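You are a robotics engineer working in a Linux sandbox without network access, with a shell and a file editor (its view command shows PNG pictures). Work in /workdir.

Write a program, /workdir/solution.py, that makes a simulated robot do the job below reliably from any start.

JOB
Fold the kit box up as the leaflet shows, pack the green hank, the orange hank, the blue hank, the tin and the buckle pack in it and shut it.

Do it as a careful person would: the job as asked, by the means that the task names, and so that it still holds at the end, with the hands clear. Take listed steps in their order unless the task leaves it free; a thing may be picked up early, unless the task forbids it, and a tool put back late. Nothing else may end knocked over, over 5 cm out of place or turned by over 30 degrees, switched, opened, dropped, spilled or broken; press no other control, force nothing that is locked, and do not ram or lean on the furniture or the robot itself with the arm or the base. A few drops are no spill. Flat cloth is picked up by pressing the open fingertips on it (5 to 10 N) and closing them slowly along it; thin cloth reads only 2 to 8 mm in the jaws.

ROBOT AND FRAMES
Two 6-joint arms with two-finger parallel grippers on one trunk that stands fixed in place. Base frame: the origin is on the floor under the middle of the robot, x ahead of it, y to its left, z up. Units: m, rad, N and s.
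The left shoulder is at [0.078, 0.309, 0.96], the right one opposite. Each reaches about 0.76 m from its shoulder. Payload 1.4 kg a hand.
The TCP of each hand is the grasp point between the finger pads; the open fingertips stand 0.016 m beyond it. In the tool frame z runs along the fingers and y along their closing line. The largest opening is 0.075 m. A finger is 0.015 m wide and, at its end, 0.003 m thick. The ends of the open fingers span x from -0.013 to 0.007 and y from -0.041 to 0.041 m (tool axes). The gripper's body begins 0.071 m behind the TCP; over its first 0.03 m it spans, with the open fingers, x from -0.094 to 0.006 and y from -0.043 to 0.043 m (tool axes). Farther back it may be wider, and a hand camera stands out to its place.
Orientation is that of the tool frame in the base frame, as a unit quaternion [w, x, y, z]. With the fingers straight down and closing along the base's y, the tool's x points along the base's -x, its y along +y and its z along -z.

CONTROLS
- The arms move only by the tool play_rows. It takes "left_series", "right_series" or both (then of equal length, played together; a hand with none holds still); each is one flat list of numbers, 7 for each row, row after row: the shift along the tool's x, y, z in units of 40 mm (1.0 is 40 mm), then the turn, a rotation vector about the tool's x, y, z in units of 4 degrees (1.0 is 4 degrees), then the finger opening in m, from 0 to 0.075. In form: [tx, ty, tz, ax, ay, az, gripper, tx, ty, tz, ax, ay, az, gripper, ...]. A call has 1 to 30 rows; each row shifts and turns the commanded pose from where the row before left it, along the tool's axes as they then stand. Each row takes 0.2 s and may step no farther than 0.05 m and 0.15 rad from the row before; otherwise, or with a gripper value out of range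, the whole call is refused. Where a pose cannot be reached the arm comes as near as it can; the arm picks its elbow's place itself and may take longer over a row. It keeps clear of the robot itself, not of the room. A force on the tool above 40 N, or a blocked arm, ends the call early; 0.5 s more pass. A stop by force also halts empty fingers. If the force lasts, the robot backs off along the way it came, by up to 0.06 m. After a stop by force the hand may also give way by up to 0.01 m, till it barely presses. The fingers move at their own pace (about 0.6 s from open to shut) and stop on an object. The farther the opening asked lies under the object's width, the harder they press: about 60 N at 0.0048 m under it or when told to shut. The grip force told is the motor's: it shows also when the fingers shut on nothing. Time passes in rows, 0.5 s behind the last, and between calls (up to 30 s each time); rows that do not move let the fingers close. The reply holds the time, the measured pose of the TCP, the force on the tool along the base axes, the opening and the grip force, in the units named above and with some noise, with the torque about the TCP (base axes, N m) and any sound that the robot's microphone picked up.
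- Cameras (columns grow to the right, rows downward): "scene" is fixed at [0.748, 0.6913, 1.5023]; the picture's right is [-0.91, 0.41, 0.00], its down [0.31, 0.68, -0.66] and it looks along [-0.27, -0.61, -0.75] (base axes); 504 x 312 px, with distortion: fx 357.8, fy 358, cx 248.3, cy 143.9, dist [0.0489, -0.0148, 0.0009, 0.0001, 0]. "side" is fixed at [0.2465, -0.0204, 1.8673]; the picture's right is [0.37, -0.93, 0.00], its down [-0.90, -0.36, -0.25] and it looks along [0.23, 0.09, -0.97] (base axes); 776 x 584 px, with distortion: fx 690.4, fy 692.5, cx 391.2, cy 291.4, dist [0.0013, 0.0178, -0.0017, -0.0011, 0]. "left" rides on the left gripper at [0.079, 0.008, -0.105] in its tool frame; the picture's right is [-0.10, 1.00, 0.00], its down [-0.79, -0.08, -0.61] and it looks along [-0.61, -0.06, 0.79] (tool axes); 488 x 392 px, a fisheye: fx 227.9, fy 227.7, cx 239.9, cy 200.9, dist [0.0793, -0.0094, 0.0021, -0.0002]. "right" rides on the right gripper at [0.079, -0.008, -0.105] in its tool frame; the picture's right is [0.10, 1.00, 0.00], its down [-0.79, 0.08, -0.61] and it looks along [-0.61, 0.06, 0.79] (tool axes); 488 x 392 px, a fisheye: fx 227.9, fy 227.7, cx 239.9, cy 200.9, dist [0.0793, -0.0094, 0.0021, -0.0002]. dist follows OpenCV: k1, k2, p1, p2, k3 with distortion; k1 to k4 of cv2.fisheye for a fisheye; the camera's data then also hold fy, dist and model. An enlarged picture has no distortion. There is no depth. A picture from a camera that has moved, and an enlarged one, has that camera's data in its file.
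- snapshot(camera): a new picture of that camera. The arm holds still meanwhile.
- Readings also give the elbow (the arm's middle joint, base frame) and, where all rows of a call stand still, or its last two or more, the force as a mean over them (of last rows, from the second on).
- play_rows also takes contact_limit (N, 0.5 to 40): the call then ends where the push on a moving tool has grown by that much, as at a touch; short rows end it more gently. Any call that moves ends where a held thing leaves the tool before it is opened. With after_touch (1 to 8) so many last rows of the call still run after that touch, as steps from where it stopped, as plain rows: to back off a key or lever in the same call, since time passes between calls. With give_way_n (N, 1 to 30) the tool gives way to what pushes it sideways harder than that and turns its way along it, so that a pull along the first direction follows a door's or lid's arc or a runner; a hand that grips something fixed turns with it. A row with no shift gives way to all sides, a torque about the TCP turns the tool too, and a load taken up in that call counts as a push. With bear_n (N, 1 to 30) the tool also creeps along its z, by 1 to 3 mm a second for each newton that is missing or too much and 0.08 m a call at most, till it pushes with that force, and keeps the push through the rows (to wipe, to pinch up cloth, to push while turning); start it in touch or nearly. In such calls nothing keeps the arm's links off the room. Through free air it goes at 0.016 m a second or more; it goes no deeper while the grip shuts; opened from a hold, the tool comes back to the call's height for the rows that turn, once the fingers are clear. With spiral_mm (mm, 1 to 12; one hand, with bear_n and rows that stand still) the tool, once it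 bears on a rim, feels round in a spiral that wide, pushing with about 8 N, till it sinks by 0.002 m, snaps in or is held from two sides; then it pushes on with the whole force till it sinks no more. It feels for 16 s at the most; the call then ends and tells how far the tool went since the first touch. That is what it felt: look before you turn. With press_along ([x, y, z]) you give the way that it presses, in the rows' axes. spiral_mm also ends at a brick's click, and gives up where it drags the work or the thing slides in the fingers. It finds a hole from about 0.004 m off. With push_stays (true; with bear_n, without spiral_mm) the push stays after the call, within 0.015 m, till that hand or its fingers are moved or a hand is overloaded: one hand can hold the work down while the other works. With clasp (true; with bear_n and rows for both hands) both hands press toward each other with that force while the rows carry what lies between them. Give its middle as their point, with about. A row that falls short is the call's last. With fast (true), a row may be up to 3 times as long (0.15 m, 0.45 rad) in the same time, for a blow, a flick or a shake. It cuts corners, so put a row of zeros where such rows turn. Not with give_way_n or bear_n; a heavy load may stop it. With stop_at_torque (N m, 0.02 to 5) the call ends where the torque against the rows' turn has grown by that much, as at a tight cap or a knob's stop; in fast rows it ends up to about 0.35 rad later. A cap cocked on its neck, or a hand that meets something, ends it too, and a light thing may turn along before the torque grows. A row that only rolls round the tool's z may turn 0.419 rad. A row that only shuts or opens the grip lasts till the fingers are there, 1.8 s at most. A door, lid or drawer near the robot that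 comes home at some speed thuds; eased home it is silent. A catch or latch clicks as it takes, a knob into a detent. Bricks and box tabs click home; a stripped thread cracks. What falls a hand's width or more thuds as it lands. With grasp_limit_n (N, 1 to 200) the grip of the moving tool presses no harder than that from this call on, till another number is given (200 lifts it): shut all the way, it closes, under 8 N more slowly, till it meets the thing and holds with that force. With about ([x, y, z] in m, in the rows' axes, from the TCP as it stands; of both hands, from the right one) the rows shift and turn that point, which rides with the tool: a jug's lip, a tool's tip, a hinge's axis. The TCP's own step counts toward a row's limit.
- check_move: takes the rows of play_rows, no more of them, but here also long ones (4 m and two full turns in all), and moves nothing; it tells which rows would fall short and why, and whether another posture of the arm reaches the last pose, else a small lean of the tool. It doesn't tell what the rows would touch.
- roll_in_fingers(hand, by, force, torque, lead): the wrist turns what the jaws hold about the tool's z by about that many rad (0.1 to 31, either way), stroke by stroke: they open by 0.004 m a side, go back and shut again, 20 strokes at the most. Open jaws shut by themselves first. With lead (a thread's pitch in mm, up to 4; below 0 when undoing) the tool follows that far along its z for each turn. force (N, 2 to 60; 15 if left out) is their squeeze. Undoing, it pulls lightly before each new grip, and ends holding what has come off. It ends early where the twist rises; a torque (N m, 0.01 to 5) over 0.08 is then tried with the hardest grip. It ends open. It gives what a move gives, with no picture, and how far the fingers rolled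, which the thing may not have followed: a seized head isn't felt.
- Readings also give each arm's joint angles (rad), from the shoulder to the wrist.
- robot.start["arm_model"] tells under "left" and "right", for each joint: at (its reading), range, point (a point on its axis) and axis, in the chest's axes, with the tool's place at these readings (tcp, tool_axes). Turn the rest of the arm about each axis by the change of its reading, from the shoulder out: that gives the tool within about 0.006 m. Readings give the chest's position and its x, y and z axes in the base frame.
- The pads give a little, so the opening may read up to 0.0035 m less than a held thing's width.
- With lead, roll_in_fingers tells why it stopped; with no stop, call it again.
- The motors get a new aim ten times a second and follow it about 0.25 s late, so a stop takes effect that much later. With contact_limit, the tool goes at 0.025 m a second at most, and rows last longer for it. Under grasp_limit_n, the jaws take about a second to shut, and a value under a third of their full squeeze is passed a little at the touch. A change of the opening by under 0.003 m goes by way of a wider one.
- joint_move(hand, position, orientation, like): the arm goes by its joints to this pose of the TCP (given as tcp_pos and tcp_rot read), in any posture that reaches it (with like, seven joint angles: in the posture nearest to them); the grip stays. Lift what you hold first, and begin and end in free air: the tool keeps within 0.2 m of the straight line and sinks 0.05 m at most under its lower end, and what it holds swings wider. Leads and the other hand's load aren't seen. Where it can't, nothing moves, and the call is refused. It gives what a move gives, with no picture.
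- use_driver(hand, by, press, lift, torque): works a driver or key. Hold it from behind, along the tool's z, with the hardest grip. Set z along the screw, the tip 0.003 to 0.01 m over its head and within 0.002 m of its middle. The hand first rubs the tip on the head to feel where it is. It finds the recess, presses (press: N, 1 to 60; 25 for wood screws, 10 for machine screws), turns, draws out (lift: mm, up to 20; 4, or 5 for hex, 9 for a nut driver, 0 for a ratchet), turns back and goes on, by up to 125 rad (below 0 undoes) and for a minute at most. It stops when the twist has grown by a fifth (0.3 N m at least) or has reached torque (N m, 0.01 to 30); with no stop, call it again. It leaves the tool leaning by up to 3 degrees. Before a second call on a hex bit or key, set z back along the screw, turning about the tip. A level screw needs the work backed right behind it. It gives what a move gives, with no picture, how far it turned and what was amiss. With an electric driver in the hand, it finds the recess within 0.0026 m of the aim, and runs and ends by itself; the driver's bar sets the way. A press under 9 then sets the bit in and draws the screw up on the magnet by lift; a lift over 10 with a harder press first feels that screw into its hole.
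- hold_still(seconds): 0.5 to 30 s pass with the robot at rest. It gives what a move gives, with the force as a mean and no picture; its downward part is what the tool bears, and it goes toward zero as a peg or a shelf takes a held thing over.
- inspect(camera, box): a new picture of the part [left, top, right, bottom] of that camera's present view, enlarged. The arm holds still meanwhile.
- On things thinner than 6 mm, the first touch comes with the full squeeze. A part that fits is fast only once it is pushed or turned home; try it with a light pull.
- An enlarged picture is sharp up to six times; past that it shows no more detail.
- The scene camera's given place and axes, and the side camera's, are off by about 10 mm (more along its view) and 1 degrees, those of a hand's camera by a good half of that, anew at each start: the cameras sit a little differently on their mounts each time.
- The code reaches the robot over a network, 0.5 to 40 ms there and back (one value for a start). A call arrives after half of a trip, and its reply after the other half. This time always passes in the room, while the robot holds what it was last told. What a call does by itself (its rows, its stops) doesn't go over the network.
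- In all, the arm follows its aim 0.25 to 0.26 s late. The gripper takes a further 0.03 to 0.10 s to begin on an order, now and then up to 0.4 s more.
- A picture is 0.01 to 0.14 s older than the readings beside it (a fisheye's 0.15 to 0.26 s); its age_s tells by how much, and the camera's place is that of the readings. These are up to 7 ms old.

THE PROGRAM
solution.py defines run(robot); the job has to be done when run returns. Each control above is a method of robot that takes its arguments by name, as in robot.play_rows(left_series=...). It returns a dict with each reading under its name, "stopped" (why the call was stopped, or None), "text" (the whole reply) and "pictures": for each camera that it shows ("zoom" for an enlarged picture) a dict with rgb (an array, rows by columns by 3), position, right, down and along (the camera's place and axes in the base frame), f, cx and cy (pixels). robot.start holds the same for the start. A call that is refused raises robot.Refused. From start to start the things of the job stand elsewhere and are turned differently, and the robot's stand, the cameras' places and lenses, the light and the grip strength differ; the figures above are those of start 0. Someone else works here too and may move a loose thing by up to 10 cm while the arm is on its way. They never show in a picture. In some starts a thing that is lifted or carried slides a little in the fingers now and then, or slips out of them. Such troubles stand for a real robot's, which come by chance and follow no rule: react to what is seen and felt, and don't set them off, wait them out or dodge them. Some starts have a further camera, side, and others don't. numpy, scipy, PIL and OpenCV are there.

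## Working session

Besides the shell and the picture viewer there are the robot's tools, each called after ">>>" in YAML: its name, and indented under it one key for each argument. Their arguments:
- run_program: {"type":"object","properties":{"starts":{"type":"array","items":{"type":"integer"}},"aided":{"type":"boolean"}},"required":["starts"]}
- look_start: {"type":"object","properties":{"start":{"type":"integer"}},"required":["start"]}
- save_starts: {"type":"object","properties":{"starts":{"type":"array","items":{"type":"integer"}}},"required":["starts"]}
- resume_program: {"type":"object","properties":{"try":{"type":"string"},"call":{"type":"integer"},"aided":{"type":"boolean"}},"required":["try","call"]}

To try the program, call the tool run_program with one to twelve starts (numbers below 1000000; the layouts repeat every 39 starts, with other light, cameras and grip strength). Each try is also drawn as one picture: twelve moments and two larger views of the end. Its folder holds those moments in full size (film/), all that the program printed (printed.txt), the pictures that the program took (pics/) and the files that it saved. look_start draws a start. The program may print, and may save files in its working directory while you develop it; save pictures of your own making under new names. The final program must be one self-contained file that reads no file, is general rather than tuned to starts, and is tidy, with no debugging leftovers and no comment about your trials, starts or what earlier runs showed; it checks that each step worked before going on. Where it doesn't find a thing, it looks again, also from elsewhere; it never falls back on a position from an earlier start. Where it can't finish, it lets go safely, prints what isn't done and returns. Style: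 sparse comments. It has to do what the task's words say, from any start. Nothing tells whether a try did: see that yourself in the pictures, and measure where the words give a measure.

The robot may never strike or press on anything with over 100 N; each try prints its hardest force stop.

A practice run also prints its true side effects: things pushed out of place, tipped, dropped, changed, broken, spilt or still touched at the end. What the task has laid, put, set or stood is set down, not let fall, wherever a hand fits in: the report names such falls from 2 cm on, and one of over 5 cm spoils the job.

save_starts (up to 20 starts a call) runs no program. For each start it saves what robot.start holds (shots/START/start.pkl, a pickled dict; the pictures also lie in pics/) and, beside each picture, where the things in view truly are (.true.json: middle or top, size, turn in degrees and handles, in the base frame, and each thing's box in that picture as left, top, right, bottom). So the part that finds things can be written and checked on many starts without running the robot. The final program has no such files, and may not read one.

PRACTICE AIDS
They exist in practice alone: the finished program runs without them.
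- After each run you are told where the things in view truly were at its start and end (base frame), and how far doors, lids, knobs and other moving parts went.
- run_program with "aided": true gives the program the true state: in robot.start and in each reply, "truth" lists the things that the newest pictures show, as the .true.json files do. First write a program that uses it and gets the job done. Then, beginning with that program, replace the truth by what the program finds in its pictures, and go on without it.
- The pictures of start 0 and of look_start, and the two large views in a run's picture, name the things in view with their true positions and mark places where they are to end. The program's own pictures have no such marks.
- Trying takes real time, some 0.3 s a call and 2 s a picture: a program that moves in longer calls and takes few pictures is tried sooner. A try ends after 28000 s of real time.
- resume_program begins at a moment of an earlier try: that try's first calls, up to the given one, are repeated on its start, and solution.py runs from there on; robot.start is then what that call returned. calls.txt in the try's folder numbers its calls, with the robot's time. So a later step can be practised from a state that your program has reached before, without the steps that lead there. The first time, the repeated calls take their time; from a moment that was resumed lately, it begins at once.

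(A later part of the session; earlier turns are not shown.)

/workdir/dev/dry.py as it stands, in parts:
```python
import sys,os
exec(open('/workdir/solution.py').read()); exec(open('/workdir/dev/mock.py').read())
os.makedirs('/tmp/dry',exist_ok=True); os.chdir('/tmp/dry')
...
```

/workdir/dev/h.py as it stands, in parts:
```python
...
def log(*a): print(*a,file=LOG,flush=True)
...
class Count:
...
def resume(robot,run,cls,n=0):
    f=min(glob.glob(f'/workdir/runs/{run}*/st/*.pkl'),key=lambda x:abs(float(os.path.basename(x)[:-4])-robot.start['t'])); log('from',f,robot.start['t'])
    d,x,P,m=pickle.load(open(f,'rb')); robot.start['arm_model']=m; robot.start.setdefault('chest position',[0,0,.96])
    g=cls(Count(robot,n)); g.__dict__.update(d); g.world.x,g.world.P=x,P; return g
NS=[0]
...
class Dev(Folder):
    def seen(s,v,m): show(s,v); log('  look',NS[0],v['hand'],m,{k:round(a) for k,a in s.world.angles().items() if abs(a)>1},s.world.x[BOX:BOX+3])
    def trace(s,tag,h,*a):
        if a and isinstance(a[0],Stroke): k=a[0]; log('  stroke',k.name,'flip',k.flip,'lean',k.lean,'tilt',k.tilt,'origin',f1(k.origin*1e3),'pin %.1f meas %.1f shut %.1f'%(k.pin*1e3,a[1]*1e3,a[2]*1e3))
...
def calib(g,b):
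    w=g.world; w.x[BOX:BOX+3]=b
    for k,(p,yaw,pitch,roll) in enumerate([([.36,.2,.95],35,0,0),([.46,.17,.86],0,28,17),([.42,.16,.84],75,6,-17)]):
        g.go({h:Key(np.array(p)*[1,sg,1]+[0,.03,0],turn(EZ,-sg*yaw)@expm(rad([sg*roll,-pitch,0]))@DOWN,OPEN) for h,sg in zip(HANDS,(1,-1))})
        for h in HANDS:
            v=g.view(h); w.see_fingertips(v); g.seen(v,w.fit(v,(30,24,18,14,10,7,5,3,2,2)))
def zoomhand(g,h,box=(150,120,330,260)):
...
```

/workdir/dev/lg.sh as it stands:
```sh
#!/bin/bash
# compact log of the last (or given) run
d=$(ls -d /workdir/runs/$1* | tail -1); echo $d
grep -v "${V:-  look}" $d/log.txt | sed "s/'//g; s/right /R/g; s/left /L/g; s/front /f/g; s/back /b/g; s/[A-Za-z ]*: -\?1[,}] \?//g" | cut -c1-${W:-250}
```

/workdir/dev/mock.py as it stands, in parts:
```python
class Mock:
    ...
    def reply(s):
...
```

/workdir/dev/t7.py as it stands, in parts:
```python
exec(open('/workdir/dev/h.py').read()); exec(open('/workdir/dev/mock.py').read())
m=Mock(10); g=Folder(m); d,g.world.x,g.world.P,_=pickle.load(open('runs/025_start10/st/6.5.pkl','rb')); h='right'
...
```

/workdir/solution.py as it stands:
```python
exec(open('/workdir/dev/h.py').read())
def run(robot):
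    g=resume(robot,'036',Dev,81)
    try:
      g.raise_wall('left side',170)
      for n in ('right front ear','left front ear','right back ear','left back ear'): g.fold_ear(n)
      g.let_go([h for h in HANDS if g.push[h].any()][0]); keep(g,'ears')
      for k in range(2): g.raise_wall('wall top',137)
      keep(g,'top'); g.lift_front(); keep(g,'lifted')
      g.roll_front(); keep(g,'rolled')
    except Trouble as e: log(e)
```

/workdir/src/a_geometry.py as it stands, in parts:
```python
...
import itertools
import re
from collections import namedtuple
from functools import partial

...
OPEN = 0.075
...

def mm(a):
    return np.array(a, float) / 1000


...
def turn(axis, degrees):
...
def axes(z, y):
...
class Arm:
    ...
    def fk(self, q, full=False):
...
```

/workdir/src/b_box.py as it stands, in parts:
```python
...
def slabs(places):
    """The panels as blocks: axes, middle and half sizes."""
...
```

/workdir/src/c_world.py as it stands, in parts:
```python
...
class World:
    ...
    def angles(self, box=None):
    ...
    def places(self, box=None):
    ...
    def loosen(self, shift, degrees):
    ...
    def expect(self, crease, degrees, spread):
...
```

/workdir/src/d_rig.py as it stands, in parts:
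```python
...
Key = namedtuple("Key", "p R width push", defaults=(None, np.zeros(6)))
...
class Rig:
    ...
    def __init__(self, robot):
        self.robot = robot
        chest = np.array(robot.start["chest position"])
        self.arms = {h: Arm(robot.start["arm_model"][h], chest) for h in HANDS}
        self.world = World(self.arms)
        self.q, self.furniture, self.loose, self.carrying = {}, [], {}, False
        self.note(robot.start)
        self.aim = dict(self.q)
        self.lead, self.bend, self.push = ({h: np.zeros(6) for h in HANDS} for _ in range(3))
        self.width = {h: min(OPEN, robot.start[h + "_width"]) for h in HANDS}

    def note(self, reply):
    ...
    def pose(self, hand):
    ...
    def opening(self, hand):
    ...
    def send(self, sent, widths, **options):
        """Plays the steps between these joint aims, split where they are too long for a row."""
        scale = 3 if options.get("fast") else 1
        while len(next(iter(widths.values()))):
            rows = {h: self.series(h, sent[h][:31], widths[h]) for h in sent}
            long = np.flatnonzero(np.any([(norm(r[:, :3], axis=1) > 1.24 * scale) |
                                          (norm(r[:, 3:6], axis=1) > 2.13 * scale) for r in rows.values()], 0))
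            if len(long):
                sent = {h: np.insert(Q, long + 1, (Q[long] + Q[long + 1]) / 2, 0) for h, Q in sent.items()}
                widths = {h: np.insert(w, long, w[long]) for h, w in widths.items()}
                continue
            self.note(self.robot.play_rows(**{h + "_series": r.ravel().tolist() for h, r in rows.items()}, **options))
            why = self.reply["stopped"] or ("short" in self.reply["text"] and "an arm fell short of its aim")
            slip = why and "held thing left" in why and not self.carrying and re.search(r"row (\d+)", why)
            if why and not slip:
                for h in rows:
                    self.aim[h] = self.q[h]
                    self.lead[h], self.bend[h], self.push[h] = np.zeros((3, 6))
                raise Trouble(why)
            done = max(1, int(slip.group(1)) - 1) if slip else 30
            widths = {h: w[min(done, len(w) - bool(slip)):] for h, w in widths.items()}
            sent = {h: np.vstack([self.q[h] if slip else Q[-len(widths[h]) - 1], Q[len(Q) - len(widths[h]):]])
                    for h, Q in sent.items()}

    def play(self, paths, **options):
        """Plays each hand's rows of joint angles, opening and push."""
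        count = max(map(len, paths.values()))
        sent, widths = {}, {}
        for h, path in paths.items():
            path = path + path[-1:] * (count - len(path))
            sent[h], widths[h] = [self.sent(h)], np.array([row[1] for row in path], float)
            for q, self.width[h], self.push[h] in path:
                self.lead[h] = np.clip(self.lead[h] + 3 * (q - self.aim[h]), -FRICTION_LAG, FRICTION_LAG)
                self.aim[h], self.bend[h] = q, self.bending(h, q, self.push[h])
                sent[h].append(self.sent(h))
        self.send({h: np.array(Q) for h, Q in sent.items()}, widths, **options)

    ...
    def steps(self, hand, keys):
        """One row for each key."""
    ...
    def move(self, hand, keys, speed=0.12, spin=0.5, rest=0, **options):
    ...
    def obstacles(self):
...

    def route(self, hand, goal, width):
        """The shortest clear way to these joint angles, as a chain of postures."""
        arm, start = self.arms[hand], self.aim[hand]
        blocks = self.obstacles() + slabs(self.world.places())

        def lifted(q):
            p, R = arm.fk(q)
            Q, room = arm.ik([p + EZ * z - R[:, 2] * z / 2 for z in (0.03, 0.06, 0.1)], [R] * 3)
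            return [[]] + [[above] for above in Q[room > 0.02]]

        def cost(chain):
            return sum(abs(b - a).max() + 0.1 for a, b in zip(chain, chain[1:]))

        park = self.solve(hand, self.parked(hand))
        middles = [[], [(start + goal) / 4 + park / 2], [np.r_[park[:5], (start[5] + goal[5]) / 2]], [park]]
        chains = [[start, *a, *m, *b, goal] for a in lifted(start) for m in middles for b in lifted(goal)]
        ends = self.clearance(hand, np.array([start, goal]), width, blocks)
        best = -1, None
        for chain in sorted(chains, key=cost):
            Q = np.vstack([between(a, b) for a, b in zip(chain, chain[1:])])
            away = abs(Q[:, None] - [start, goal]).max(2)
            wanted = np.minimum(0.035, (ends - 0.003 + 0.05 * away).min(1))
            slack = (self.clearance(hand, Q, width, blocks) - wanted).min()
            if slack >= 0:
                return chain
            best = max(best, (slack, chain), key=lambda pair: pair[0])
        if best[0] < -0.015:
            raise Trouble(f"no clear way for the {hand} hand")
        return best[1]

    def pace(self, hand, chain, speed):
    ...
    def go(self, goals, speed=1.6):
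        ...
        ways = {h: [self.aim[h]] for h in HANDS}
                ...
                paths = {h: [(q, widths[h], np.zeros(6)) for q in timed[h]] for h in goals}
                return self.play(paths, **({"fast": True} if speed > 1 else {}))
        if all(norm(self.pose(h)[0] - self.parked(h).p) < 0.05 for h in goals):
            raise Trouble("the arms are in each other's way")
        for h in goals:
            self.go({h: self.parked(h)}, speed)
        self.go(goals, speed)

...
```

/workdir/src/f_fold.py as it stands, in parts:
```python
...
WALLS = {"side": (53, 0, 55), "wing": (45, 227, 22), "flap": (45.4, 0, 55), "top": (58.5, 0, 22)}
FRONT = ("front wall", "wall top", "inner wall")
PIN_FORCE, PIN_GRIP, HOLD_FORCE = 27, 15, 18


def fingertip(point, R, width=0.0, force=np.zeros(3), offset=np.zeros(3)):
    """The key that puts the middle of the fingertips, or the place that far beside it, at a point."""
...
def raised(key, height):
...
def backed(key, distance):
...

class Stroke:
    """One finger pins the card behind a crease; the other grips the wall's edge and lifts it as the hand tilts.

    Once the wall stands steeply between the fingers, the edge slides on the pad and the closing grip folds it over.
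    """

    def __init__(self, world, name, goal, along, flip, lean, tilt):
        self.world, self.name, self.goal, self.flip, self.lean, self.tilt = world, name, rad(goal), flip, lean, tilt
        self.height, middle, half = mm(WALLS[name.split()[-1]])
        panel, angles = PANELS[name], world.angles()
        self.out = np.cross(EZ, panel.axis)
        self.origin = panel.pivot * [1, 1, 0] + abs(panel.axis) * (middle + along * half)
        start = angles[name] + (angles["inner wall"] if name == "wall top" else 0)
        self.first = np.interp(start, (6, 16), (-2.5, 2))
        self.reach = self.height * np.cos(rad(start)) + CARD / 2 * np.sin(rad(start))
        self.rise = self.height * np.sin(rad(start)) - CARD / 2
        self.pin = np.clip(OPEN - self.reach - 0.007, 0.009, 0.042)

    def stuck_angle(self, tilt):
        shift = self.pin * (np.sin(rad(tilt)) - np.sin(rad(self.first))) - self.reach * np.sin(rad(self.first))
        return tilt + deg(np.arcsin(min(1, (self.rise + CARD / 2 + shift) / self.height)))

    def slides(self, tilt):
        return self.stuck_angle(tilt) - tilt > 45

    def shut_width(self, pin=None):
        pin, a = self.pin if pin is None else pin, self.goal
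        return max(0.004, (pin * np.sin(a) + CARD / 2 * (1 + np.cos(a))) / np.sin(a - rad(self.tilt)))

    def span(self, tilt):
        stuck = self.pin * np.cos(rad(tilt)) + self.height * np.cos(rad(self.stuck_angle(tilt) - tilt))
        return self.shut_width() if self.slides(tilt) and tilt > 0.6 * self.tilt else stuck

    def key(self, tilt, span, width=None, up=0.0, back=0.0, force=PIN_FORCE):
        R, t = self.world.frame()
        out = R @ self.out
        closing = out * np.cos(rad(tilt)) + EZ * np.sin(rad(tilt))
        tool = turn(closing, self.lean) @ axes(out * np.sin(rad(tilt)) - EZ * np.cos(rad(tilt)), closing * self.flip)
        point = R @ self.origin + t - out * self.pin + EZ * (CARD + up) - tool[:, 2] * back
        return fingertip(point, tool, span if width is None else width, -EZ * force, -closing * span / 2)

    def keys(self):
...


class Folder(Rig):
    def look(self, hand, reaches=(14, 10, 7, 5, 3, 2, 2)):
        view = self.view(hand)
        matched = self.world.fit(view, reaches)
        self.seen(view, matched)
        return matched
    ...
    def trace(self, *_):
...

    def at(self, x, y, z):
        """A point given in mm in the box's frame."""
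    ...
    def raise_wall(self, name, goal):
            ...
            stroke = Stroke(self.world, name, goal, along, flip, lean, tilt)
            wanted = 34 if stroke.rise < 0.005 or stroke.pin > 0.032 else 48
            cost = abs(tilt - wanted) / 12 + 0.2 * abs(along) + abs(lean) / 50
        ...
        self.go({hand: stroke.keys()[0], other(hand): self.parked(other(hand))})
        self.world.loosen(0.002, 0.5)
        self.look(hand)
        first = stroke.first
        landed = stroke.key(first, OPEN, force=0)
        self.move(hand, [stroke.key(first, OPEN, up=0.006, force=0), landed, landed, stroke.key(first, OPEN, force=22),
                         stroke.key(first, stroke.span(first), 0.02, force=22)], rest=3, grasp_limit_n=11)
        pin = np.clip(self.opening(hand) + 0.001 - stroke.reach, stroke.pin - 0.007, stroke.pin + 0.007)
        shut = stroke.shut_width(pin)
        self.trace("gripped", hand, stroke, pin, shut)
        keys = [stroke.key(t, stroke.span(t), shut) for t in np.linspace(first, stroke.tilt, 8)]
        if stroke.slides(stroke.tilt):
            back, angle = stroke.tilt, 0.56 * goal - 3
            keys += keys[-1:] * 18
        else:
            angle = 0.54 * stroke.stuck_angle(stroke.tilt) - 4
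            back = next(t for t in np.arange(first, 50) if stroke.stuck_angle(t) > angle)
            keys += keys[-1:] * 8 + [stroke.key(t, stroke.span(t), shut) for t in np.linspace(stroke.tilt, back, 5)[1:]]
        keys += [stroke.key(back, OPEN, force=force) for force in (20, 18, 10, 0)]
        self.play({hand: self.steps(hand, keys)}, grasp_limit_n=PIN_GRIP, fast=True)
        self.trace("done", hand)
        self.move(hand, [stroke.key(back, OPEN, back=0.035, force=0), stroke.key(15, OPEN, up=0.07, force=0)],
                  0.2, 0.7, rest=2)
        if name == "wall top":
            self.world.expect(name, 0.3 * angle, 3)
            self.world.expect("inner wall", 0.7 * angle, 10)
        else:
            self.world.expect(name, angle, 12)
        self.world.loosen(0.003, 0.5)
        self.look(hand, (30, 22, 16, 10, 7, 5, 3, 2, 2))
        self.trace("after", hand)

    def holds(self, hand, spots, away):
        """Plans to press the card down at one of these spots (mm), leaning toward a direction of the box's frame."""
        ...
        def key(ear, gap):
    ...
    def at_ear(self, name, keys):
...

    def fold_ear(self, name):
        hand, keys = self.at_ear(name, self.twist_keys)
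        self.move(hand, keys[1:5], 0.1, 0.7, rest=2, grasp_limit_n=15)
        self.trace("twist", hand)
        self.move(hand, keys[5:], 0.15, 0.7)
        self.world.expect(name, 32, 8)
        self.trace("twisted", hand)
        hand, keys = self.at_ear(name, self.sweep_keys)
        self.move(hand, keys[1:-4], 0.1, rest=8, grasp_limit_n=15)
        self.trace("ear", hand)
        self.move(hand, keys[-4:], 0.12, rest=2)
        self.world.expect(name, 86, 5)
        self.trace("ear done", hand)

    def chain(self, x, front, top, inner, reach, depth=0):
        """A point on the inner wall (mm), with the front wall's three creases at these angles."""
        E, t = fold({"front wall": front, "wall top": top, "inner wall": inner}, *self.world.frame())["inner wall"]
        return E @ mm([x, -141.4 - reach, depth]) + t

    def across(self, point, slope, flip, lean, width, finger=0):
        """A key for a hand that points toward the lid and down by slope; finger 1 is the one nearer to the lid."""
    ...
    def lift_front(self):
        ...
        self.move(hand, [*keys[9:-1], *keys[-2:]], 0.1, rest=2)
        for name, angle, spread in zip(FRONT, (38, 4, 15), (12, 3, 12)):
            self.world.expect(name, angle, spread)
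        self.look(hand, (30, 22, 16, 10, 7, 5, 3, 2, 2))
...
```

```bash
cd /workdir; python3 - <<'EOF'
s=open('src/a_geometry.py').read()
s=s.replace('''def mm(a):''','''class Stopped(Trouble):
    pass


def mm(a):''').replace("import re\n","").replace("from functools","from contextlib import contextmanager\nfrom functools")
open('src/a_geometry.py','w').write(s)
s=open('src/d_rig.py').read()
a=s.index('            slip = why and'); b=s.index('    def play(self')
s=s[:a]+'''            if why:
                for h in rows:
                    self.aim[h] = self.q[h]
                    self.lead[h], self.bend[h], self.push[h] = np.zeros((3, 6))
                    self.astray.add(h)
                raise Stopped(why)
            sent, widths = {h: Q[30:] for h, Q in sent.items()}, {h: w[30:] for h, w in widths.items()}

    def realign(self, hand):
        """After a stop the arm's command is unknown; a joint move in free air sets it anew."""
        p, R = self.arms[hand].fk(self.sent(hand))
        try:
            self.note(self.robot.joint_move(hand=hand, position=p.tolist(), like=np.insert(self.q[hand], 2, 0).tolist(),
                                            orientation=np.roll(Rotation.from_matrix(R).as_quat(), 1).tolist()))
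            self.astray.discard(hand)
        except self.robot.Refused as refusal:
            log("realign", refusal)

'''+s[b:]
s=s.replace("self.q, self.furniture, self.loose, self.carrying = {}, [], {}, False","self.q, self.furniture, self.loose, self.astray = {}, [], {}, set()")
s=s.replace('''                return self.play(paths, **({"fast": True} if speed > 1 else {}))
''','''                self.play(paths, **({"fast": True} if speed > 1 else {}))
                for h in sorted(self.astray & set(goals)):
                    self.realign(h)
                return
''')
open('src/d_rig.py','w').write(s)
s=open('src/f_fold.py').read()
s=s.replace('''    def look(self, hand, reaches=(14, 10, 7, 5, 3, 2, 2)):
        view = self.view(hand)
        matched = self.world.fit(view, reaches)
''','''    def look(self, hand):
        view = self.view(hand)
        matched = self.world.fit(view)
''')
s=s.replace("self.look(hand, (30, 22, 16, 10, 7, 5, 3, 2, 2))","self.look(hand)")
s=s.replace('''    def at(self, x''','''    @contextmanager
    def touching(self, hand):
        """Work on the card, which may shift it; after a stop the hand eases its grip and draws back."""
        try:
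            yield
        except Stopped as why:
            log("stopped", why)
            self.trace("stop", None)
            here = Key(*self.pose(hand), min(OPEN, max(self.opening(hand) + 0.015, 0.03)))
            self.move(hand, [here] * 3 + [backed(here, 0.03), raised(backed(here, 0.03), 0.05)], rest=2)
        self.world.loosen(0.004, 1.2)

    def at(self, x''')
a=s.index('        first = stroke.first\n'); b=s.index('    def holds(')
s=s[:a]+'''        first = stroke.first
        slides = stroke.slides(stroke.tilt)
        angle = 0.56 * goal - 3 if slides else 0.54 * stroke.stuck_angle(stroke.tilt) - 4
        with self.touching(hand):
            landed = stroke.key(first, OPEN, force=0)
            self.move(hand, [stroke.key(first, OPEN, up=0.006, force=0), landed, landed,
                             stroke.key(first, OPEN, force=22), stroke.key(first, stroke.span(first), 0.02, force=22)],
                      rest=3, grasp_limit_n=11)
            pin = np.clip(self.opening(hand) + 0.001 - stroke.reach, stroke.pin - 0.007, stroke.pin + 0.007)
            shut = stroke.shut_width(pin)
            self.trace("gripped", hand, stroke, pin, shut)
            back = stroke.tilt if slides else next(t for t in np.arange(first, 50) if stroke.stuck_angle(t) > angle)
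            tilts = [*np.linspace(first, stroke.tilt, 8), *[stroke.tilt] * 8]
            tilts += [back] * 10 if slides else list(np.linspace(stroke.tilt, back, 5)[1:])
            keys = [stroke.key(t, stroke.span(t), shut) for t in tilts]
            keys += [stroke.key(back, OPEN, force=force) for force in (20, 18, 10, 0)]
            self.play({hand: self.steps(hand, keys)}, grasp_limit_n=PIN_GRIP, fast=True)
            self.trace("done", hand)
            self.move(hand, [stroke.key(back, OPEN, back=0.035, force=0), stroke.key(15, OPEN, up=0.07, force=0)],
                      0.2, 0.7, rest=2)
        if name == "wall top":
            self.world.expect(name, 0.3 * angle, 3)
            self.world.expect("inner wall", 0.7 * angle, 10)
        else:
            self.world.expect(name, angle, 12)
        self.look(hand)
        self.trace("after", hand)

'''+s[b:]
a=s.index('    def fold_ear('); b=s.index('    def chain(')
s=s[:a]+'''    def fold_ear(self, name):
        side = PANELS[name].parent
        hand, keys = self.at_ear(name, self.twist_keys)
        with self.touching(hand):
            self.move(hand, keys[1:5], 0.1, 0.7, rest=2, grasp_limit_n=15)
            self.trace("twist", hand)
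            self.move(hand, keys[5:], 0.15, 0.7)
        self.world.expect(name, 32, 12)
        self.world.expect(side, self.world.angles()[side], 3)
        self.trace("twisted", hand)
        hand, keys = self.at_ear(name, self.sweep_keys)
        with self.touching(hand):
            self.move(hand, keys[1:-4], 0.1, rest=8, grasp_limit_n=15)
            self.trace("ear", hand)
            self.move(hand, keys[-4:], 0.12, rest=2)
        self.world.expect(name, 86, 12)
        self.world.expect(side, self.world.angles()[side], 3)
        self.trace("ear done", hand)

'''+s[b:]
s=s.replace('''        self.world.loosen(0.002, 0.5)
        self.look(hold.hand)
        pressed = hold.keys()[0]
        self.move(hold.hand, [raised(pressed, 0.006), raised(pressed, 0), pressed], 0.15)
''','''        self.world.loosen(0.002, 0.5)
        self.look(hold.hand)
        pressed = hold.keys()[0]
        self.move(hold.hand, [raised(pressed, 0.006), raised(pressed, 0), pressed], 0.15)
        self.world.loosen(0.002, 0.5)
''')
s=s.replace('''        for name, angle, spread in zip(FRONT, (38, 4, 15), (12, 3, 12)):
''','''        self.world.loosen(0.004, 1.2)
        for name, angle, spread in zip(FRONT, (38, 4, 15), (12, 3, 12)):
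''')
open('src/f_fold.py','w').write(s)
s=open('dev/h.py').read()
s=s.replace("w.fit(v,(30,24,18,14,10,7,5,3,2,2))","w.fit(v)")
s=s.replace("g=cls(Count(robot,n)); g.__dict__.update(d); g.world.x,g.world.P=x,P; return g","g=cls(Count(robot,n)); g.__dict__.update(d); g.world.x,g.world.P=x,P; return g")
s=s.replace("log('  look',NS[0],v['hand'],m,","log('  look',NS[0],v['hand'],'%.2f'%m,")
s=s.replace("s.world.x[BOX:BOX+3])\n    def trace","s.world.x[BOX:BOX+3]*[1e3,1e3,57.3])\n    def trace")
open('dev/h.py','w').write(s)
s=open('dev/mock.py').read()
s+='''    def joint_move(s,hand,position,orientation,like=None):
        s.pose[hand]=np.array(position),Rotation.from_quat(np.roll(orientation,-1)).as_matrix(); s.t+=1; return s.reply()
'''
open('dev/mock.py','w').write(s)
EOF
python3 dev/dry.py 10 166.0 | cut -c1-150 | tail -32
```

```text
106 after R tip -0 -161 83 | miss 0 0 0 | F 0 0 0 | w 75.0 g 0
  look 0 right 100.00 {'wall top': 6, 'inner wall': 13, 'left side': 92, 'left front ear': 86, 'left back ear': 86, 'right side': 86, 'right front ear
  stroke wall top flip -1 lean 20 tilt 48 origin -22 -134 0 pin 12.1 meas 5.1 shut 4.0
110 gripped R tip -22 -156 4 | miss -0 0 0 | F 0 0 0 | w 20.0 g 0
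115 done R tip -22 -158 14 | miss -0 0 0 | F 0 0 0 | w 75.0 g 0
  look 0 right 100.00 {'wall top': 11, 'inner wall': 25, 'left side': 92, 'left front ear': 86, 'left back ear': 86, 'right side': 86, 'right front ea
117 after R tip -22 -159 83 | miss -0 -0 -0 | F 0 0 0 | w 75.0 g 0
keep top t 116.59999999999997 call 140
  look 0 left 100.00 {'wall top': 11, 'inner wall': 25, 'left side': 92, 'left front ear': 86, 'left back ear': 86, 'right side': 86, 'right front ear
  look 0 right 100.00 {'wall top': 11, 'inner wall': 25, 'left side': 92, 'left front ear': 86, 'left back ear': 86, 'right side': 86, 'right front ea
lift right (0, 1, 0, 52)
123 pinched L tip -45 30 3 | miss -0 0 -0 | F 0 0 0 | w 0.0 g 0 R tip 0 -160 27 | miss -0 -0 -0 | F 0 0 0 | w 0.0 g 0
125 lift L tip -45 30 3 | miss -0 0 -0 | F 0 0 0 | w 0.0 g 0 R tip 0 -139 62 | miss -0 0 -0 | F 0 0 0 | w 0.0 g 0
128 lift L tip -45 30 3 | miss -0 0 -0 | F 0 0 0 | w 0.0 g 0 R tip -0 -79 91 | miss 0 0 0 | F 0 0 0 | w 0.0 g 0
  look 0 right 100.00 {'front wall': 38, 'wall top': 4, 'inner wall': 15, 'left side': 92, 'left front ear': 86, 'left back ear': 86, 'right side': 86
131 lifted R tip -0 -150 118 | miss 0 0 0 | F 0 0 0 | w 50.0 g 0
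keep lifted t 130.59999999999997 call 149
  look 0 right 100.00 {'front wall': 38, 'wall top': 4, 'inner wall': 15, 'left side': 92, 'left front ear': 86, 'left back ear': 86, 'right side': 86
roll right (25, 1, 0, 55)
135 roll R tip 25 -95 85 | miss 0 -0 0 | F 0 0 0 | w 46.0 g 0
136 roll R tip 25 -75 73 | miss 0 0 0 | F 0 0 0 | w 50.0 g 0
137 roll R tip 25 -71 63 | miss 0 -0 -0 | F 0 0 0 | w 54.0 g 0
138 roll R tip 25 -67 52 | miss -0 0 -0 | F 0 0 0 | w 47.0 g 0
138 roll R tip 25 -67 42 | miss -0 -0 -0 | F 0 0 0 | w 40.0 g 0
139 roll R tip 25 -70 32 | miss 0 -0 -0 | F 0 0 0 | w 30.0 g 0
140 roll R tip 25 -75 27 | miss -0 -0 0 | F 0 0 0 | w 18.0 g 0
140 roll R tip 25 -77 25 | miss -0 0 -0 | F 0 0 0 | w 10.0 g 0
142 pinched R tip 25 -77 25 | miss -0 0 -0 | F 0 0 0 | w 0.0 g 0
144 rolled R tip 25 -77 105 | miss -0 0 0 | F 0 0 0 | w 35.0 g 0
  look 0 right 0.00 {'front wall': 38, 'wall top': 4, 'inner wall': 15, 'left side': 92, 'left front ear': 86, 'left back ear': 86, 'right side': 86, 
keep rolled t 144.49999999999991 call 162
t 144.49999999999991 calls 59 cpu 2.0044105052948
```

>>> resume_program:
  try: "036_start10"
  call: 81
  aided: true

```text
start 10: the program ran to its end; ended at 176 s after 4 calls; force stops 0; side effects: kit left side is still touched; picture: runs/038_start10/film.png
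truly, at the start (base frame, m): kit box middle [0.41, -0.068, 0.741], turned 4.0 degrees; green hank middle [0.61, -0.254, 0.75], turned 169.0 degrees; kit box inside top [0.41, -0.066, 0.743], turned 4.0 degrees; orange hank middle [0.394, -0.451, 0.75], turned 175.0 degrees; blue hank middle [0.473, 0.386, 0.75], turned 14.0 degrees; tin middle [0.353, -0.39, 0.749], turned 160.0 degrees; buckle pack middle [0.289, 0.377, 0.749], turned -29.0 degrees; cord end fuser plug middle [0.28, 0.553, 0.83], turned 180.0 degrees; kit box left front ear middle [0.29, -0.185, 0.741], turned to -0.0 degrees (shut 90.0, open 0.0); kit box inner wall middle [0.422, -0.235, 0.741], turned to -0.0 degrees (shut 90.0, open 0.0); kit box wall top middle [0.42, -0.206, 0.741], turned to -0.0 degrees (shut 90.0, open 0.0); top right parts cabinet drawer middle [0.495, 0.665, 0.904], slid to 0.0 (shut 0.0, open 0.125); kit box front wall middle [0.418, -0.176, 0.741], turned to -0.0 degrees (shut 90.0, open 0.0); middle right parts cabinet drawer middle [0.495, 0.665, 0.84], slid to 0.0 (shut 0.0, open 0.125); kit box left side middle [0.282, -0.078, 0.741], turned to 0.0 degrees (shut 90.0, open 0.0); cord end fuser cord middle [0.279, 0.641, 0.76]
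truly, at the end (base frame, m): kit box middle [0.406, -0.07, 0.741], turned 2.0 degrees; green hank middle [0.61, -0.254, 0.75], turned 169.0 degrees; kit box inside top [0.406, -0.069, 0.743], turned 2.0 degrees; orange hank middle [0.394, -0.451, 0.75], turned 175.0 degrees; blue hank middle [0.473, 0.386, 0.75], turned 14.0 degrees; tin middle [0.353, -0.39, 0.749], turned 160.0 degrees; buckle pack middle [0.289, 0.377, 0.749], turned -29.0 degrees; kit box left front ear middle [0.323, -0.181, 0.764], turned to 0.5 degrees (shut 90.0, open 0.0); kit box left side middle [0.319, -0.073, 0.764], turned to 122.8 degrees (shut 90.0, open 0.0); kit box front wall middle [0.41, -0.179, 0.742], turned to 0.1 degrees (shut 90.0, open 0.0); kit box wall top middle [0.411, -0.208, 0.742], turned to -0.0 degrees (shut 90.0, open 0.0); kit box inner wall middle [0.412, -0.238, 0.742], turned to -0.0 degrees (shut 90.0, open 0.0); kit box left back ear middle [0.315, 0.034, 0.764], turned to -1.1 degrees (shut 90.0, open 0.0); kit box back wall middle [0.403, 0.038, 0.741], turned to 0.0 degrees (shut 90.0, open 0.0); kit box right side middle [0.51, -0.067, 0.768], turned to 85.3 degrees (shut 90.0, open 0.0); kit box right front ear middle [0.517, -0.174, 0.768], turned to -5.9 degrees (shut 90.0, open 0.0)
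truly, parts that move: kit box left front ear turns from 90 (shut) to 0 (open) degrees: -0 at the start, -0 to 0.5 on the way, 0.5 at the end; kit box inner wall turns from 90 (shut) to 0 (open) degrees: -0 at the start, -0 to -0 on the way, -0 at the end; kit box wall top turns from 90 (shut) to 0 (open) degrees: -0 at the start, -0.1 to -0 on the way, -0 at the end; top right parts cabinet drawer slides from 0 (shut) to 125 (open) mm: 0 at the start, 0 to 0 on the way, 0 at the end; kit box front wall turns from 90 (shut) to 0 (open) degrees: -0 at the start, -0 to 0.1 on the way, 0.1 at the end; middle right parts cabinet drawer slides from 0 (shut) to 125 (open) mm: 0 at the start, 0 to 0 on the way, 0 at the end; kit box left side turns from 90 (shut) to 0 (open) degrees: 0 at the start, 0 to 122.9 on the way, 122.8 at the end; kit box left back ear turns from 90 (shut) to 0 (open) degrees: 0.5 at the start, -1.1 to 0.5 on the way, -1.1 at the end
```

```bash
cd /workdir; V=zzz W=260 dev/lg.sh
```

```text
/workdir/runs/038_start10
from /workdir/runs/036_start10/st/166.0.pkl 166.0
  look 1 R0.94 {Lside: 82, Rside: 86} [391.45  -59.714   4.973]
  stroke Lside flip 1 lean 0 tilt 34 origin -102 -55 0 pin 42.0 meas 35.0 shut 8.8
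172 gripped R tip -86 -57 1 | miss 1 2 2 | F 1 1 20 | w 39.6 g 1 {Lside: 89, Rside: 86, Rfear: -6} [(0.403, -0.066, 4.0, 0)]
stopped stopped in row 20 (Rhand): the held thing Lthe tool; the commanded pose is now the measured one
176 stop L tip -24 395 214 | miss 1 -2 0 | F -1 -1 0 | w 74.5 g 0 R tip -95 -60 16 | miss -0 0 -0 | F -3 -2 3 | w 8.2 g 1 {Lside: 123,Rside: 85, Rfear: -6} [(0.406, -0.071, 2.0, 0)]
the Rhand cannot reach its aim
```

```bash
cd /workdir; python3 - <<'EOF'
s=open('src/f_fold.py').read()
a=s.index('class Stroke:'); b=s.index('class Folder(')
s=s[:a]+'''class Stroke:
    """One finger pins the card behind a crease; the other grips the wall's edge and lifts it as the hand tilts.

    Once the wall stands steeply between the fingers, the edge slides on the pad and the closing grip folds it over.
    If the fingers stand far enough apart, the outer one then presses it down.
    """

    def __init__(self, world, name, goal, along, flip, lean, tilt):
        self.world, self.name, self.goal, self.flip, self.lean, self.tilt = world, name, goal, flip, lean, tilt
        self.height, middle, half = mm(WALLS[name.split()[-1]])
        panel, angles = PANELS[name], world.angles()
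        self.out = np.cross(EZ, panel.axis)
        self.origin = panel.pivot * [1, 1, 0] + abs(panel.axis) * (middle + along * half)
        start = angles[name] + (angles["inner wall"] if name == "wall top" else 0)
        self.first = np.interp(start, (6, 16), (-2.5, 2))
        self.reach = self.height * np.cos(rad(start)) + CARD / 2 * np.sin(rad(start))
        self.rise = self.height * np.sin(rad(start)) - CARD / 2
        self.pin = np.clip(OPEN - self.reach - 0.009, 0.009, 0.04)
        self.presses = self.pin > 0.03 and goal > GRIP_FOLD

    def stuck_angle(self, tilt):
        shift = self.pin * (np.sin(rad(tilt)) - np.sin(rad(self.first))) - self.reach * np.sin(rad(self.first))
        return tilt + deg(np.arcsin(min(1, (self.rise + CARD / 2 + shift) / self.height)))

    def slides(self, tilt):
        return self.stuck_angle(tilt) - tilt > 45

    def shut_width(self):
        a = rad(min(self.goal, GRIP_FOLD))
        return (self.pin * np.sin(a) + CARD / 2 * (1 + np.cos(a))) / np.sin(a - rad(self.tilt))

    def span(self, tilt):
        stuck = self.pin * np.cos(rad(tilt)) + self.height * np.cos(rad(self.stuck_angle(tilt) - tilt))
        return self.shut_width() if self.slides(tilt) and tilt > 0.6 * self.tilt else stuck

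    def frame(self, tilt):
        """The crease's place, the way out from it, the fingers' closing line and the tool's axes."""
        R, t = self.world.frame()
        out = R @ self.out
        closing = out * np.cos(rad(tilt)) + EZ * np.sin(rad(tilt))
        tool = turn(closing, self.lean) @ axes(out * np.sin(rad(tilt)) - EZ * np.cos(rad(tilt)), closing * self.flip)
        return R @ self.origin + t, out, closing, tool

    def key(self, tilt, span, width=None, up=0.0, back=0.0, force=PIN_FORCE):
        crease, out, closing, tool = self.frame(tilt)
        point = crease - out * self.pin + EZ * (CARD + up) - tool[:, 2] * back
        return fingertip(point, tool, span if width is None else width, -EZ * force, -closing * span / 2)

    def pressing(self, angle, tilt, width, force, up=0.0):
        crease, out, closing, tool = self.frame(tilt)
        radius, a = self.pin * np.sin(rad(self.tilt)) / np.sin(rad(GRIP_FOLD - self.tilt)) + 0.002, rad(angle)
        point = crease + out * radius * np.cos(a) + EZ * (radius * np.sin(a) + CARD + up)
        return fingertip(point, tool, width, -EZ * force, closing * width / 2)

    def press_keys(self):
        shares = np.linspace(0, 1, 7)[1:]
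        return [self.pressing(GRIP_FOLD + (self.goal - GRIP_FOLD) * s * s, self.tilt * (1 - s) ** 1.5,
                              self.shut_width() + 0.024 * s, 20 - 8 * s) for s in shares]

    def release_keys(self):
        return [self.pressing(140, 0, 0.06, 0), self.pressing(100, 0, OPEN, 0), self.pressing(60, 0, OPEN, 0, 0.012),
                self.pressing(60, 10, OPEN, 0, 0.06)]

    def keys(self):
        keys = [self.key(self.first, OPEN, up=self.rise + 0.025, force=0), self.key(self.first, OPEN),
                *(self.key(t, self.span(t)) for t in (self.tilt / 2, self.tilt))]
        if self.presses:
            return keys + self.press_keys()[-1:] + self.release_keys()[-1:]
        return keys + [self.key(self.tilt * 0.6, OPEN, back=0.05, force=0)]


'''+s[b:]
s=s.replace("PIN_FORCE, PIN_GRIP, HOLD_FORCE = 27, 15, 18","PIN_FORCE, PIN_GRIP, HOLD_FORCE = 27, 15, 18\nGRIP_FOLD = 132")
a=s.index('        try:\n            yield'); b=s.index('    def at(self')
s=s[:a]+'''        entry = self.aim[hand]
        try:
            yield
        except Stopped as why:
            log("stopped", why)
            self.trace("stop", None)
            q, width = self.q[hand], min(OPEN, max(self.opening(hand) + 0.02, 0.035))
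            chain = [q, *self.lifted(hand, q)[:2][-1:], entry]
            self.play({hand: [(q, width, np.zeros(6)) for q in [q] * 3 + self.pace(hand, chain, 0.6) + [entry] * 2]})
            self.realign(hand)
        self.world.loosen(0.004, 1.2)

'''+s[b:]
a=s.index('        first = stroke.first\n'); b=s.index('        if name == "wall top":\n            self.world.expect')
s=s[:a]+'''        first, slides = stroke.first, stroke.slides(stroke.tilt)
        most = goal if stroke.presses else min(goal, 120) if slides else stroke.stuck_angle(stroke.tilt)
        angle = 0.54 * most - 4
        with self.touching(hand):
            landed = stroke.key(first, OPEN, force=0)
            keys = [stroke.key(first, OPEN, up=0.006, force=0), landed, landed, stroke.key(first, OPEN, force=22)]
            if not stroke.presses:
                keys += [stroke.key(first, stroke.span(first), 0.02, force=22)] * 4
            self.move(hand, keys, grasp_limit_n=11)
            self.trace("gripped", hand, stroke, stroke.pin, stroke.shut_width())
            back = stroke.tilt if slides else next(t for t in np.arange(first, 50) if stroke.stuck_angle(t) > angle)
            tilts = [*np.linspace(first, stroke.tilt, 8), *[stroke.tilt] * (3 if stroke.presses else 8)]
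            if not stroke.presses:
                tilts += [back] * 4 if slides else list(np.linspace(stroke.tilt, back, 5)[1:])
            keys = [stroke.key(t, stroke.span(t), None if stroke.presses else stroke.shut_width()) for t in tilts]
            if stroke.presses:
                keys += stroke.press_keys() + stroke.press_keys()[-1:] * 13
                away = stroke.release_keys()
            else:
                keys += [stroke.key(back, OPEN, force=force) for force in (20, 18, 10, 0)]
                away = [stroke.key(back, OPEN, back=0.035, force=0), stroke.key(15, OPEN, up=0.07, force=0)]
            self.play({hand: self.steps(hand, keys)}, grasp_limit_n=PIN_GRIP, fast=True)
            self.trace("done", hand)
            self.move(hand, away, 0.15, 0.7, rest=2)
'''+s[b:]
s=s.replace('wanted = 34 if stroke.rise < 0.005 or stroke.pin > 0.032 else 48','wanted = 34 if stroke.rise < 0.005 else 41 if stroke.presses else 48')
open('src/f_fold.py','w').write(s)
s=open('src/d_rig.py').read()
a=s.index('    def route('); b=s.index('        def cost(chain)')
s=s[:a]+'''    def lifted(self, hand, q):
        """The postures in reach that hold the hand higher."""
        p, R = self.arms[hand].fk(q)
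        Q, room = self.arms[hand].ik([p + EZ * z - R[:, 2] * z / 2 for z in (0.03, 0.06, 0.1)], [R] * 3)
        return list(Q[room > 0.02])

    def route(self, hand, goal, width):
        """The shortest clear way to these joint angles, as a chain of postures."""
        start, blocks = self.aim[hand], self.obstacles() + slabs(self.world.places())

        def lifted(q):
            return [[]] + [[above] for above in self.lifted(hand, q)]

'''+s[b:]
open('src/d_rig.py','w').write(s)
EOF
python3 dev/dry.py 10 166.0 | cut -c1-150 | head -12
```

```text
  look 0 right 100.00 {'left side': 82, 'right side': 86} [390.45  -60.848   4.944]
  stroke left side flip 1 lean -20 tilt 41 origin -102 0 0 pin 40.0 meas 40.0 shut 30.2
4 gripped R tip -99 0 4 | miss -0 0 0 | F 0 0 0 | w 75.0 g 0
10 done R tip -47 -0 8 | miss 0 -0 0 | F 0 0 0 | w 54.2 g 0
  look 0 right 100.00 {'left side': 88, 'right side': 86} [390.45  -60.848   4.944]
13 after R tip -79 -0 81 | miss -0 0 -0 | F 0 0 0 | w 75.0 g 0
  look 0 left 100.00 {'left side': 88, 'right side': 86} [390.45  -60.848   4.944]
  look 0 right 100.00 {'left side': 88, 'right side': 86} [390.45  -60.848   4.944]
right front ear right (-1, 0, 0)
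20 twist R tip 81 -84 35 | miss 0 0 -0 | F 0 0 0 | w 41.9 g 0
23 twisted R tip 92 -97 73 | miss 0 -0 -0 | F 0 0 0 | w 54.3 g 0
  look 0 right 100.00 {'left side': 88, 'right side': 86, 'right front ear': 32} [390.45  -60.848   4.944]
```

```bash
cd /workdir; sed -i 's/keys = \[stroke.key(t, stroke.span(t), None if stroke.presses else stroke.shut_width()) for t in tilts\]/keys = [stroke.key(t, stroke.span(t), stroke.shut_width()) for t in tilts]/; s/return (self.pin \* np.sin(a) + CARD \/ 2 \* (1 + np.cos(a))) \/ np.sin(a - rad(self.tilt))/return max(0.004, (self.pin * np.sin(a) + CARD \/ 2 * (1 + np.cos(a))) \/ np.sin(a - rad(self.tilt)))/' src/f_fold.py; python3 dev/dry.py 10 166.0 | tail -1
```

```text
t 150.09999999999994 calls 61 cpu 3.060126304626465
```

>>> resume_program:
  try: "036_start10"
  call: 81
  aided: true

```text
start 10: the program ran to its end; ended at 327 s after 79 calls; force stops 0; side effects: kit is still touched; kit inner is still touched; picture: runs/039_start10/film.png
truly, at the start (base frame, m): kit box middle [0.41, -0.068, 0.741], turned 4.0 degrees; green hank middle [0.61, -0.254, 0.75], turned 169.0 degrees; kit box inside top [0.41, -0.066, 0.743], turned 4.0 degrees; orange hank middle [0.394, -0.451, 0.75], turned 175.0 degrees; blue hank middle [0.473, 0.386, 0.75], turned 14.0 degrees; tin middle [0.353, -0.39, 0.749], turned 160.0 degrees; buckle pack middle [0.289, 0.377, 0.749], turned -29.0 degrees; cord end fuser plug middle [0.28, 0.553, 0.83], turned 180.0 degrees; kit box left front ear middle [0.29, -0.185, 0.741], turned to -0.0 degrees (shut 90.0, open 0.0); kit box inner wall middle [0.422, -0.235, 0.741], turned to -0.0 degrees (shut 90.0, open 0.0); kit box wall top middle [0.42, -0.206, 0.741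], turned to -0.0 degrees (shut 90.0, open 0.0); top right parts cabinet drawer middle [0.495, 0.665, 0.904], slid to 0.0 (shut 0.0, open 0.125); kit box front wall middle [0.418, -0.176, 0.741], turned to -0.0 degrees (shut 90.0, open 0.0); middle right parts cabinet drawer middle [0.495, 0.665, 0.84], slid to 0.0 (shut 0.0, open 0.125); kit box left side middle [0.282, -0.078, 0.741], turned to 0.0 degrees (shut 90.0, open 0.0); cord end fuser cord middle [0.279, 0.641, 0.76]
truly, at the end (base frame, m): kit box middle [0.427, -0.032, 0.741], turned -6.0 degrees; green hank middle [0.61, -0.254, 0.75], turned 169.0 degrees; kit box inside top [0.427, -0.03, 0.743], turned -6.0 degrees; orange hank middle [0.394, -0.451, 0.75], turned 175.0 degrees; blue hank middle [0.473, 0.386, 0.75], turned 14.0 degrees; tin middle [0.353, -0.39, 0.749], turned 160.0 degrees; buckle pack middle [0.289, 0.377, 0.749], turned -29.0 degrees; kit box inner wall middle [0.421, -0.085, 0.802], turned to 69.6 degrees (shut 90.0, open 0.0); kit box wall top middle [0.418, -0.112, 0.798], turned to 17.3 degrees (shut 90.0, open 0.0); kit box front wall middle [0.418, -0.113, 0.768], turned to 90.3 degrees (shut 90.0, open 0.0); kit box left back ear middle [0.357, 0.055, 0.773], turned to 88.7 degrees (shut 90.0, open 0.0); kit box left side middle [0.32, -0.021, 0.768], turned to 78.0 degrees (shut 90.0, open 0.0); kit box right front ear middle [0.493, -0.117, 0.77], turned to 90.4 degrees (shut 90.0, open 0.0); kit box back wall middle [0.438, 0.076, 0.741], turned to 0.1 degrees (shut 90.0, open 0.0); kit box left front ear middle [0.341, -0.099, 0.773], turned to 95.6 degrees (shut 90.0, open 0.0); kit box right side middle [0.53, -0.043, 0.768], turned to 85.3 degrees (shut 90.0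, open 0.0)
truly, parts that move: kit box left front ear turns from 90 (shut) to 0 (open) degrees: -0 at the start, -0 to 171.1 on the way, 95.6 at the end; kit box inner wall turns from 90 (shut) to 0 (open) degrees: -0 at the start, -0.1 to 69.6 on the way, 69.6 at the end; kit box wall top turns from 90 (shut) to 0 (open) degrees: -0 at the start, -0.4 to 17.4 on the way, 17.3 at the end; top right parts cabinet drawer slides from 0 (shut) to 125 (open) mm: 0 at the start, 0 to 0 on the way, 0 at the end; kit box front wall turns from 90 (shut) to 0 (open) degrees: -0 at the start, -1.8 to 91 on the way, 90.3 at the end; middle right parts cabinet drawer slides from 0 (shut) to 125 (open) mm: 0 at the start, 0 to 0 on the way, 0 at the end; kit box left side turns from 90 (shut) to 0 (open) degrees: 0 at the start, 0 to 86.3 on the way, 78 at the end; kit box left back ear turns from 90 (shut) to 0 (open) degrees: 0.5 at the start, 0.5 to 172 on the way, 88.7 at the end
```

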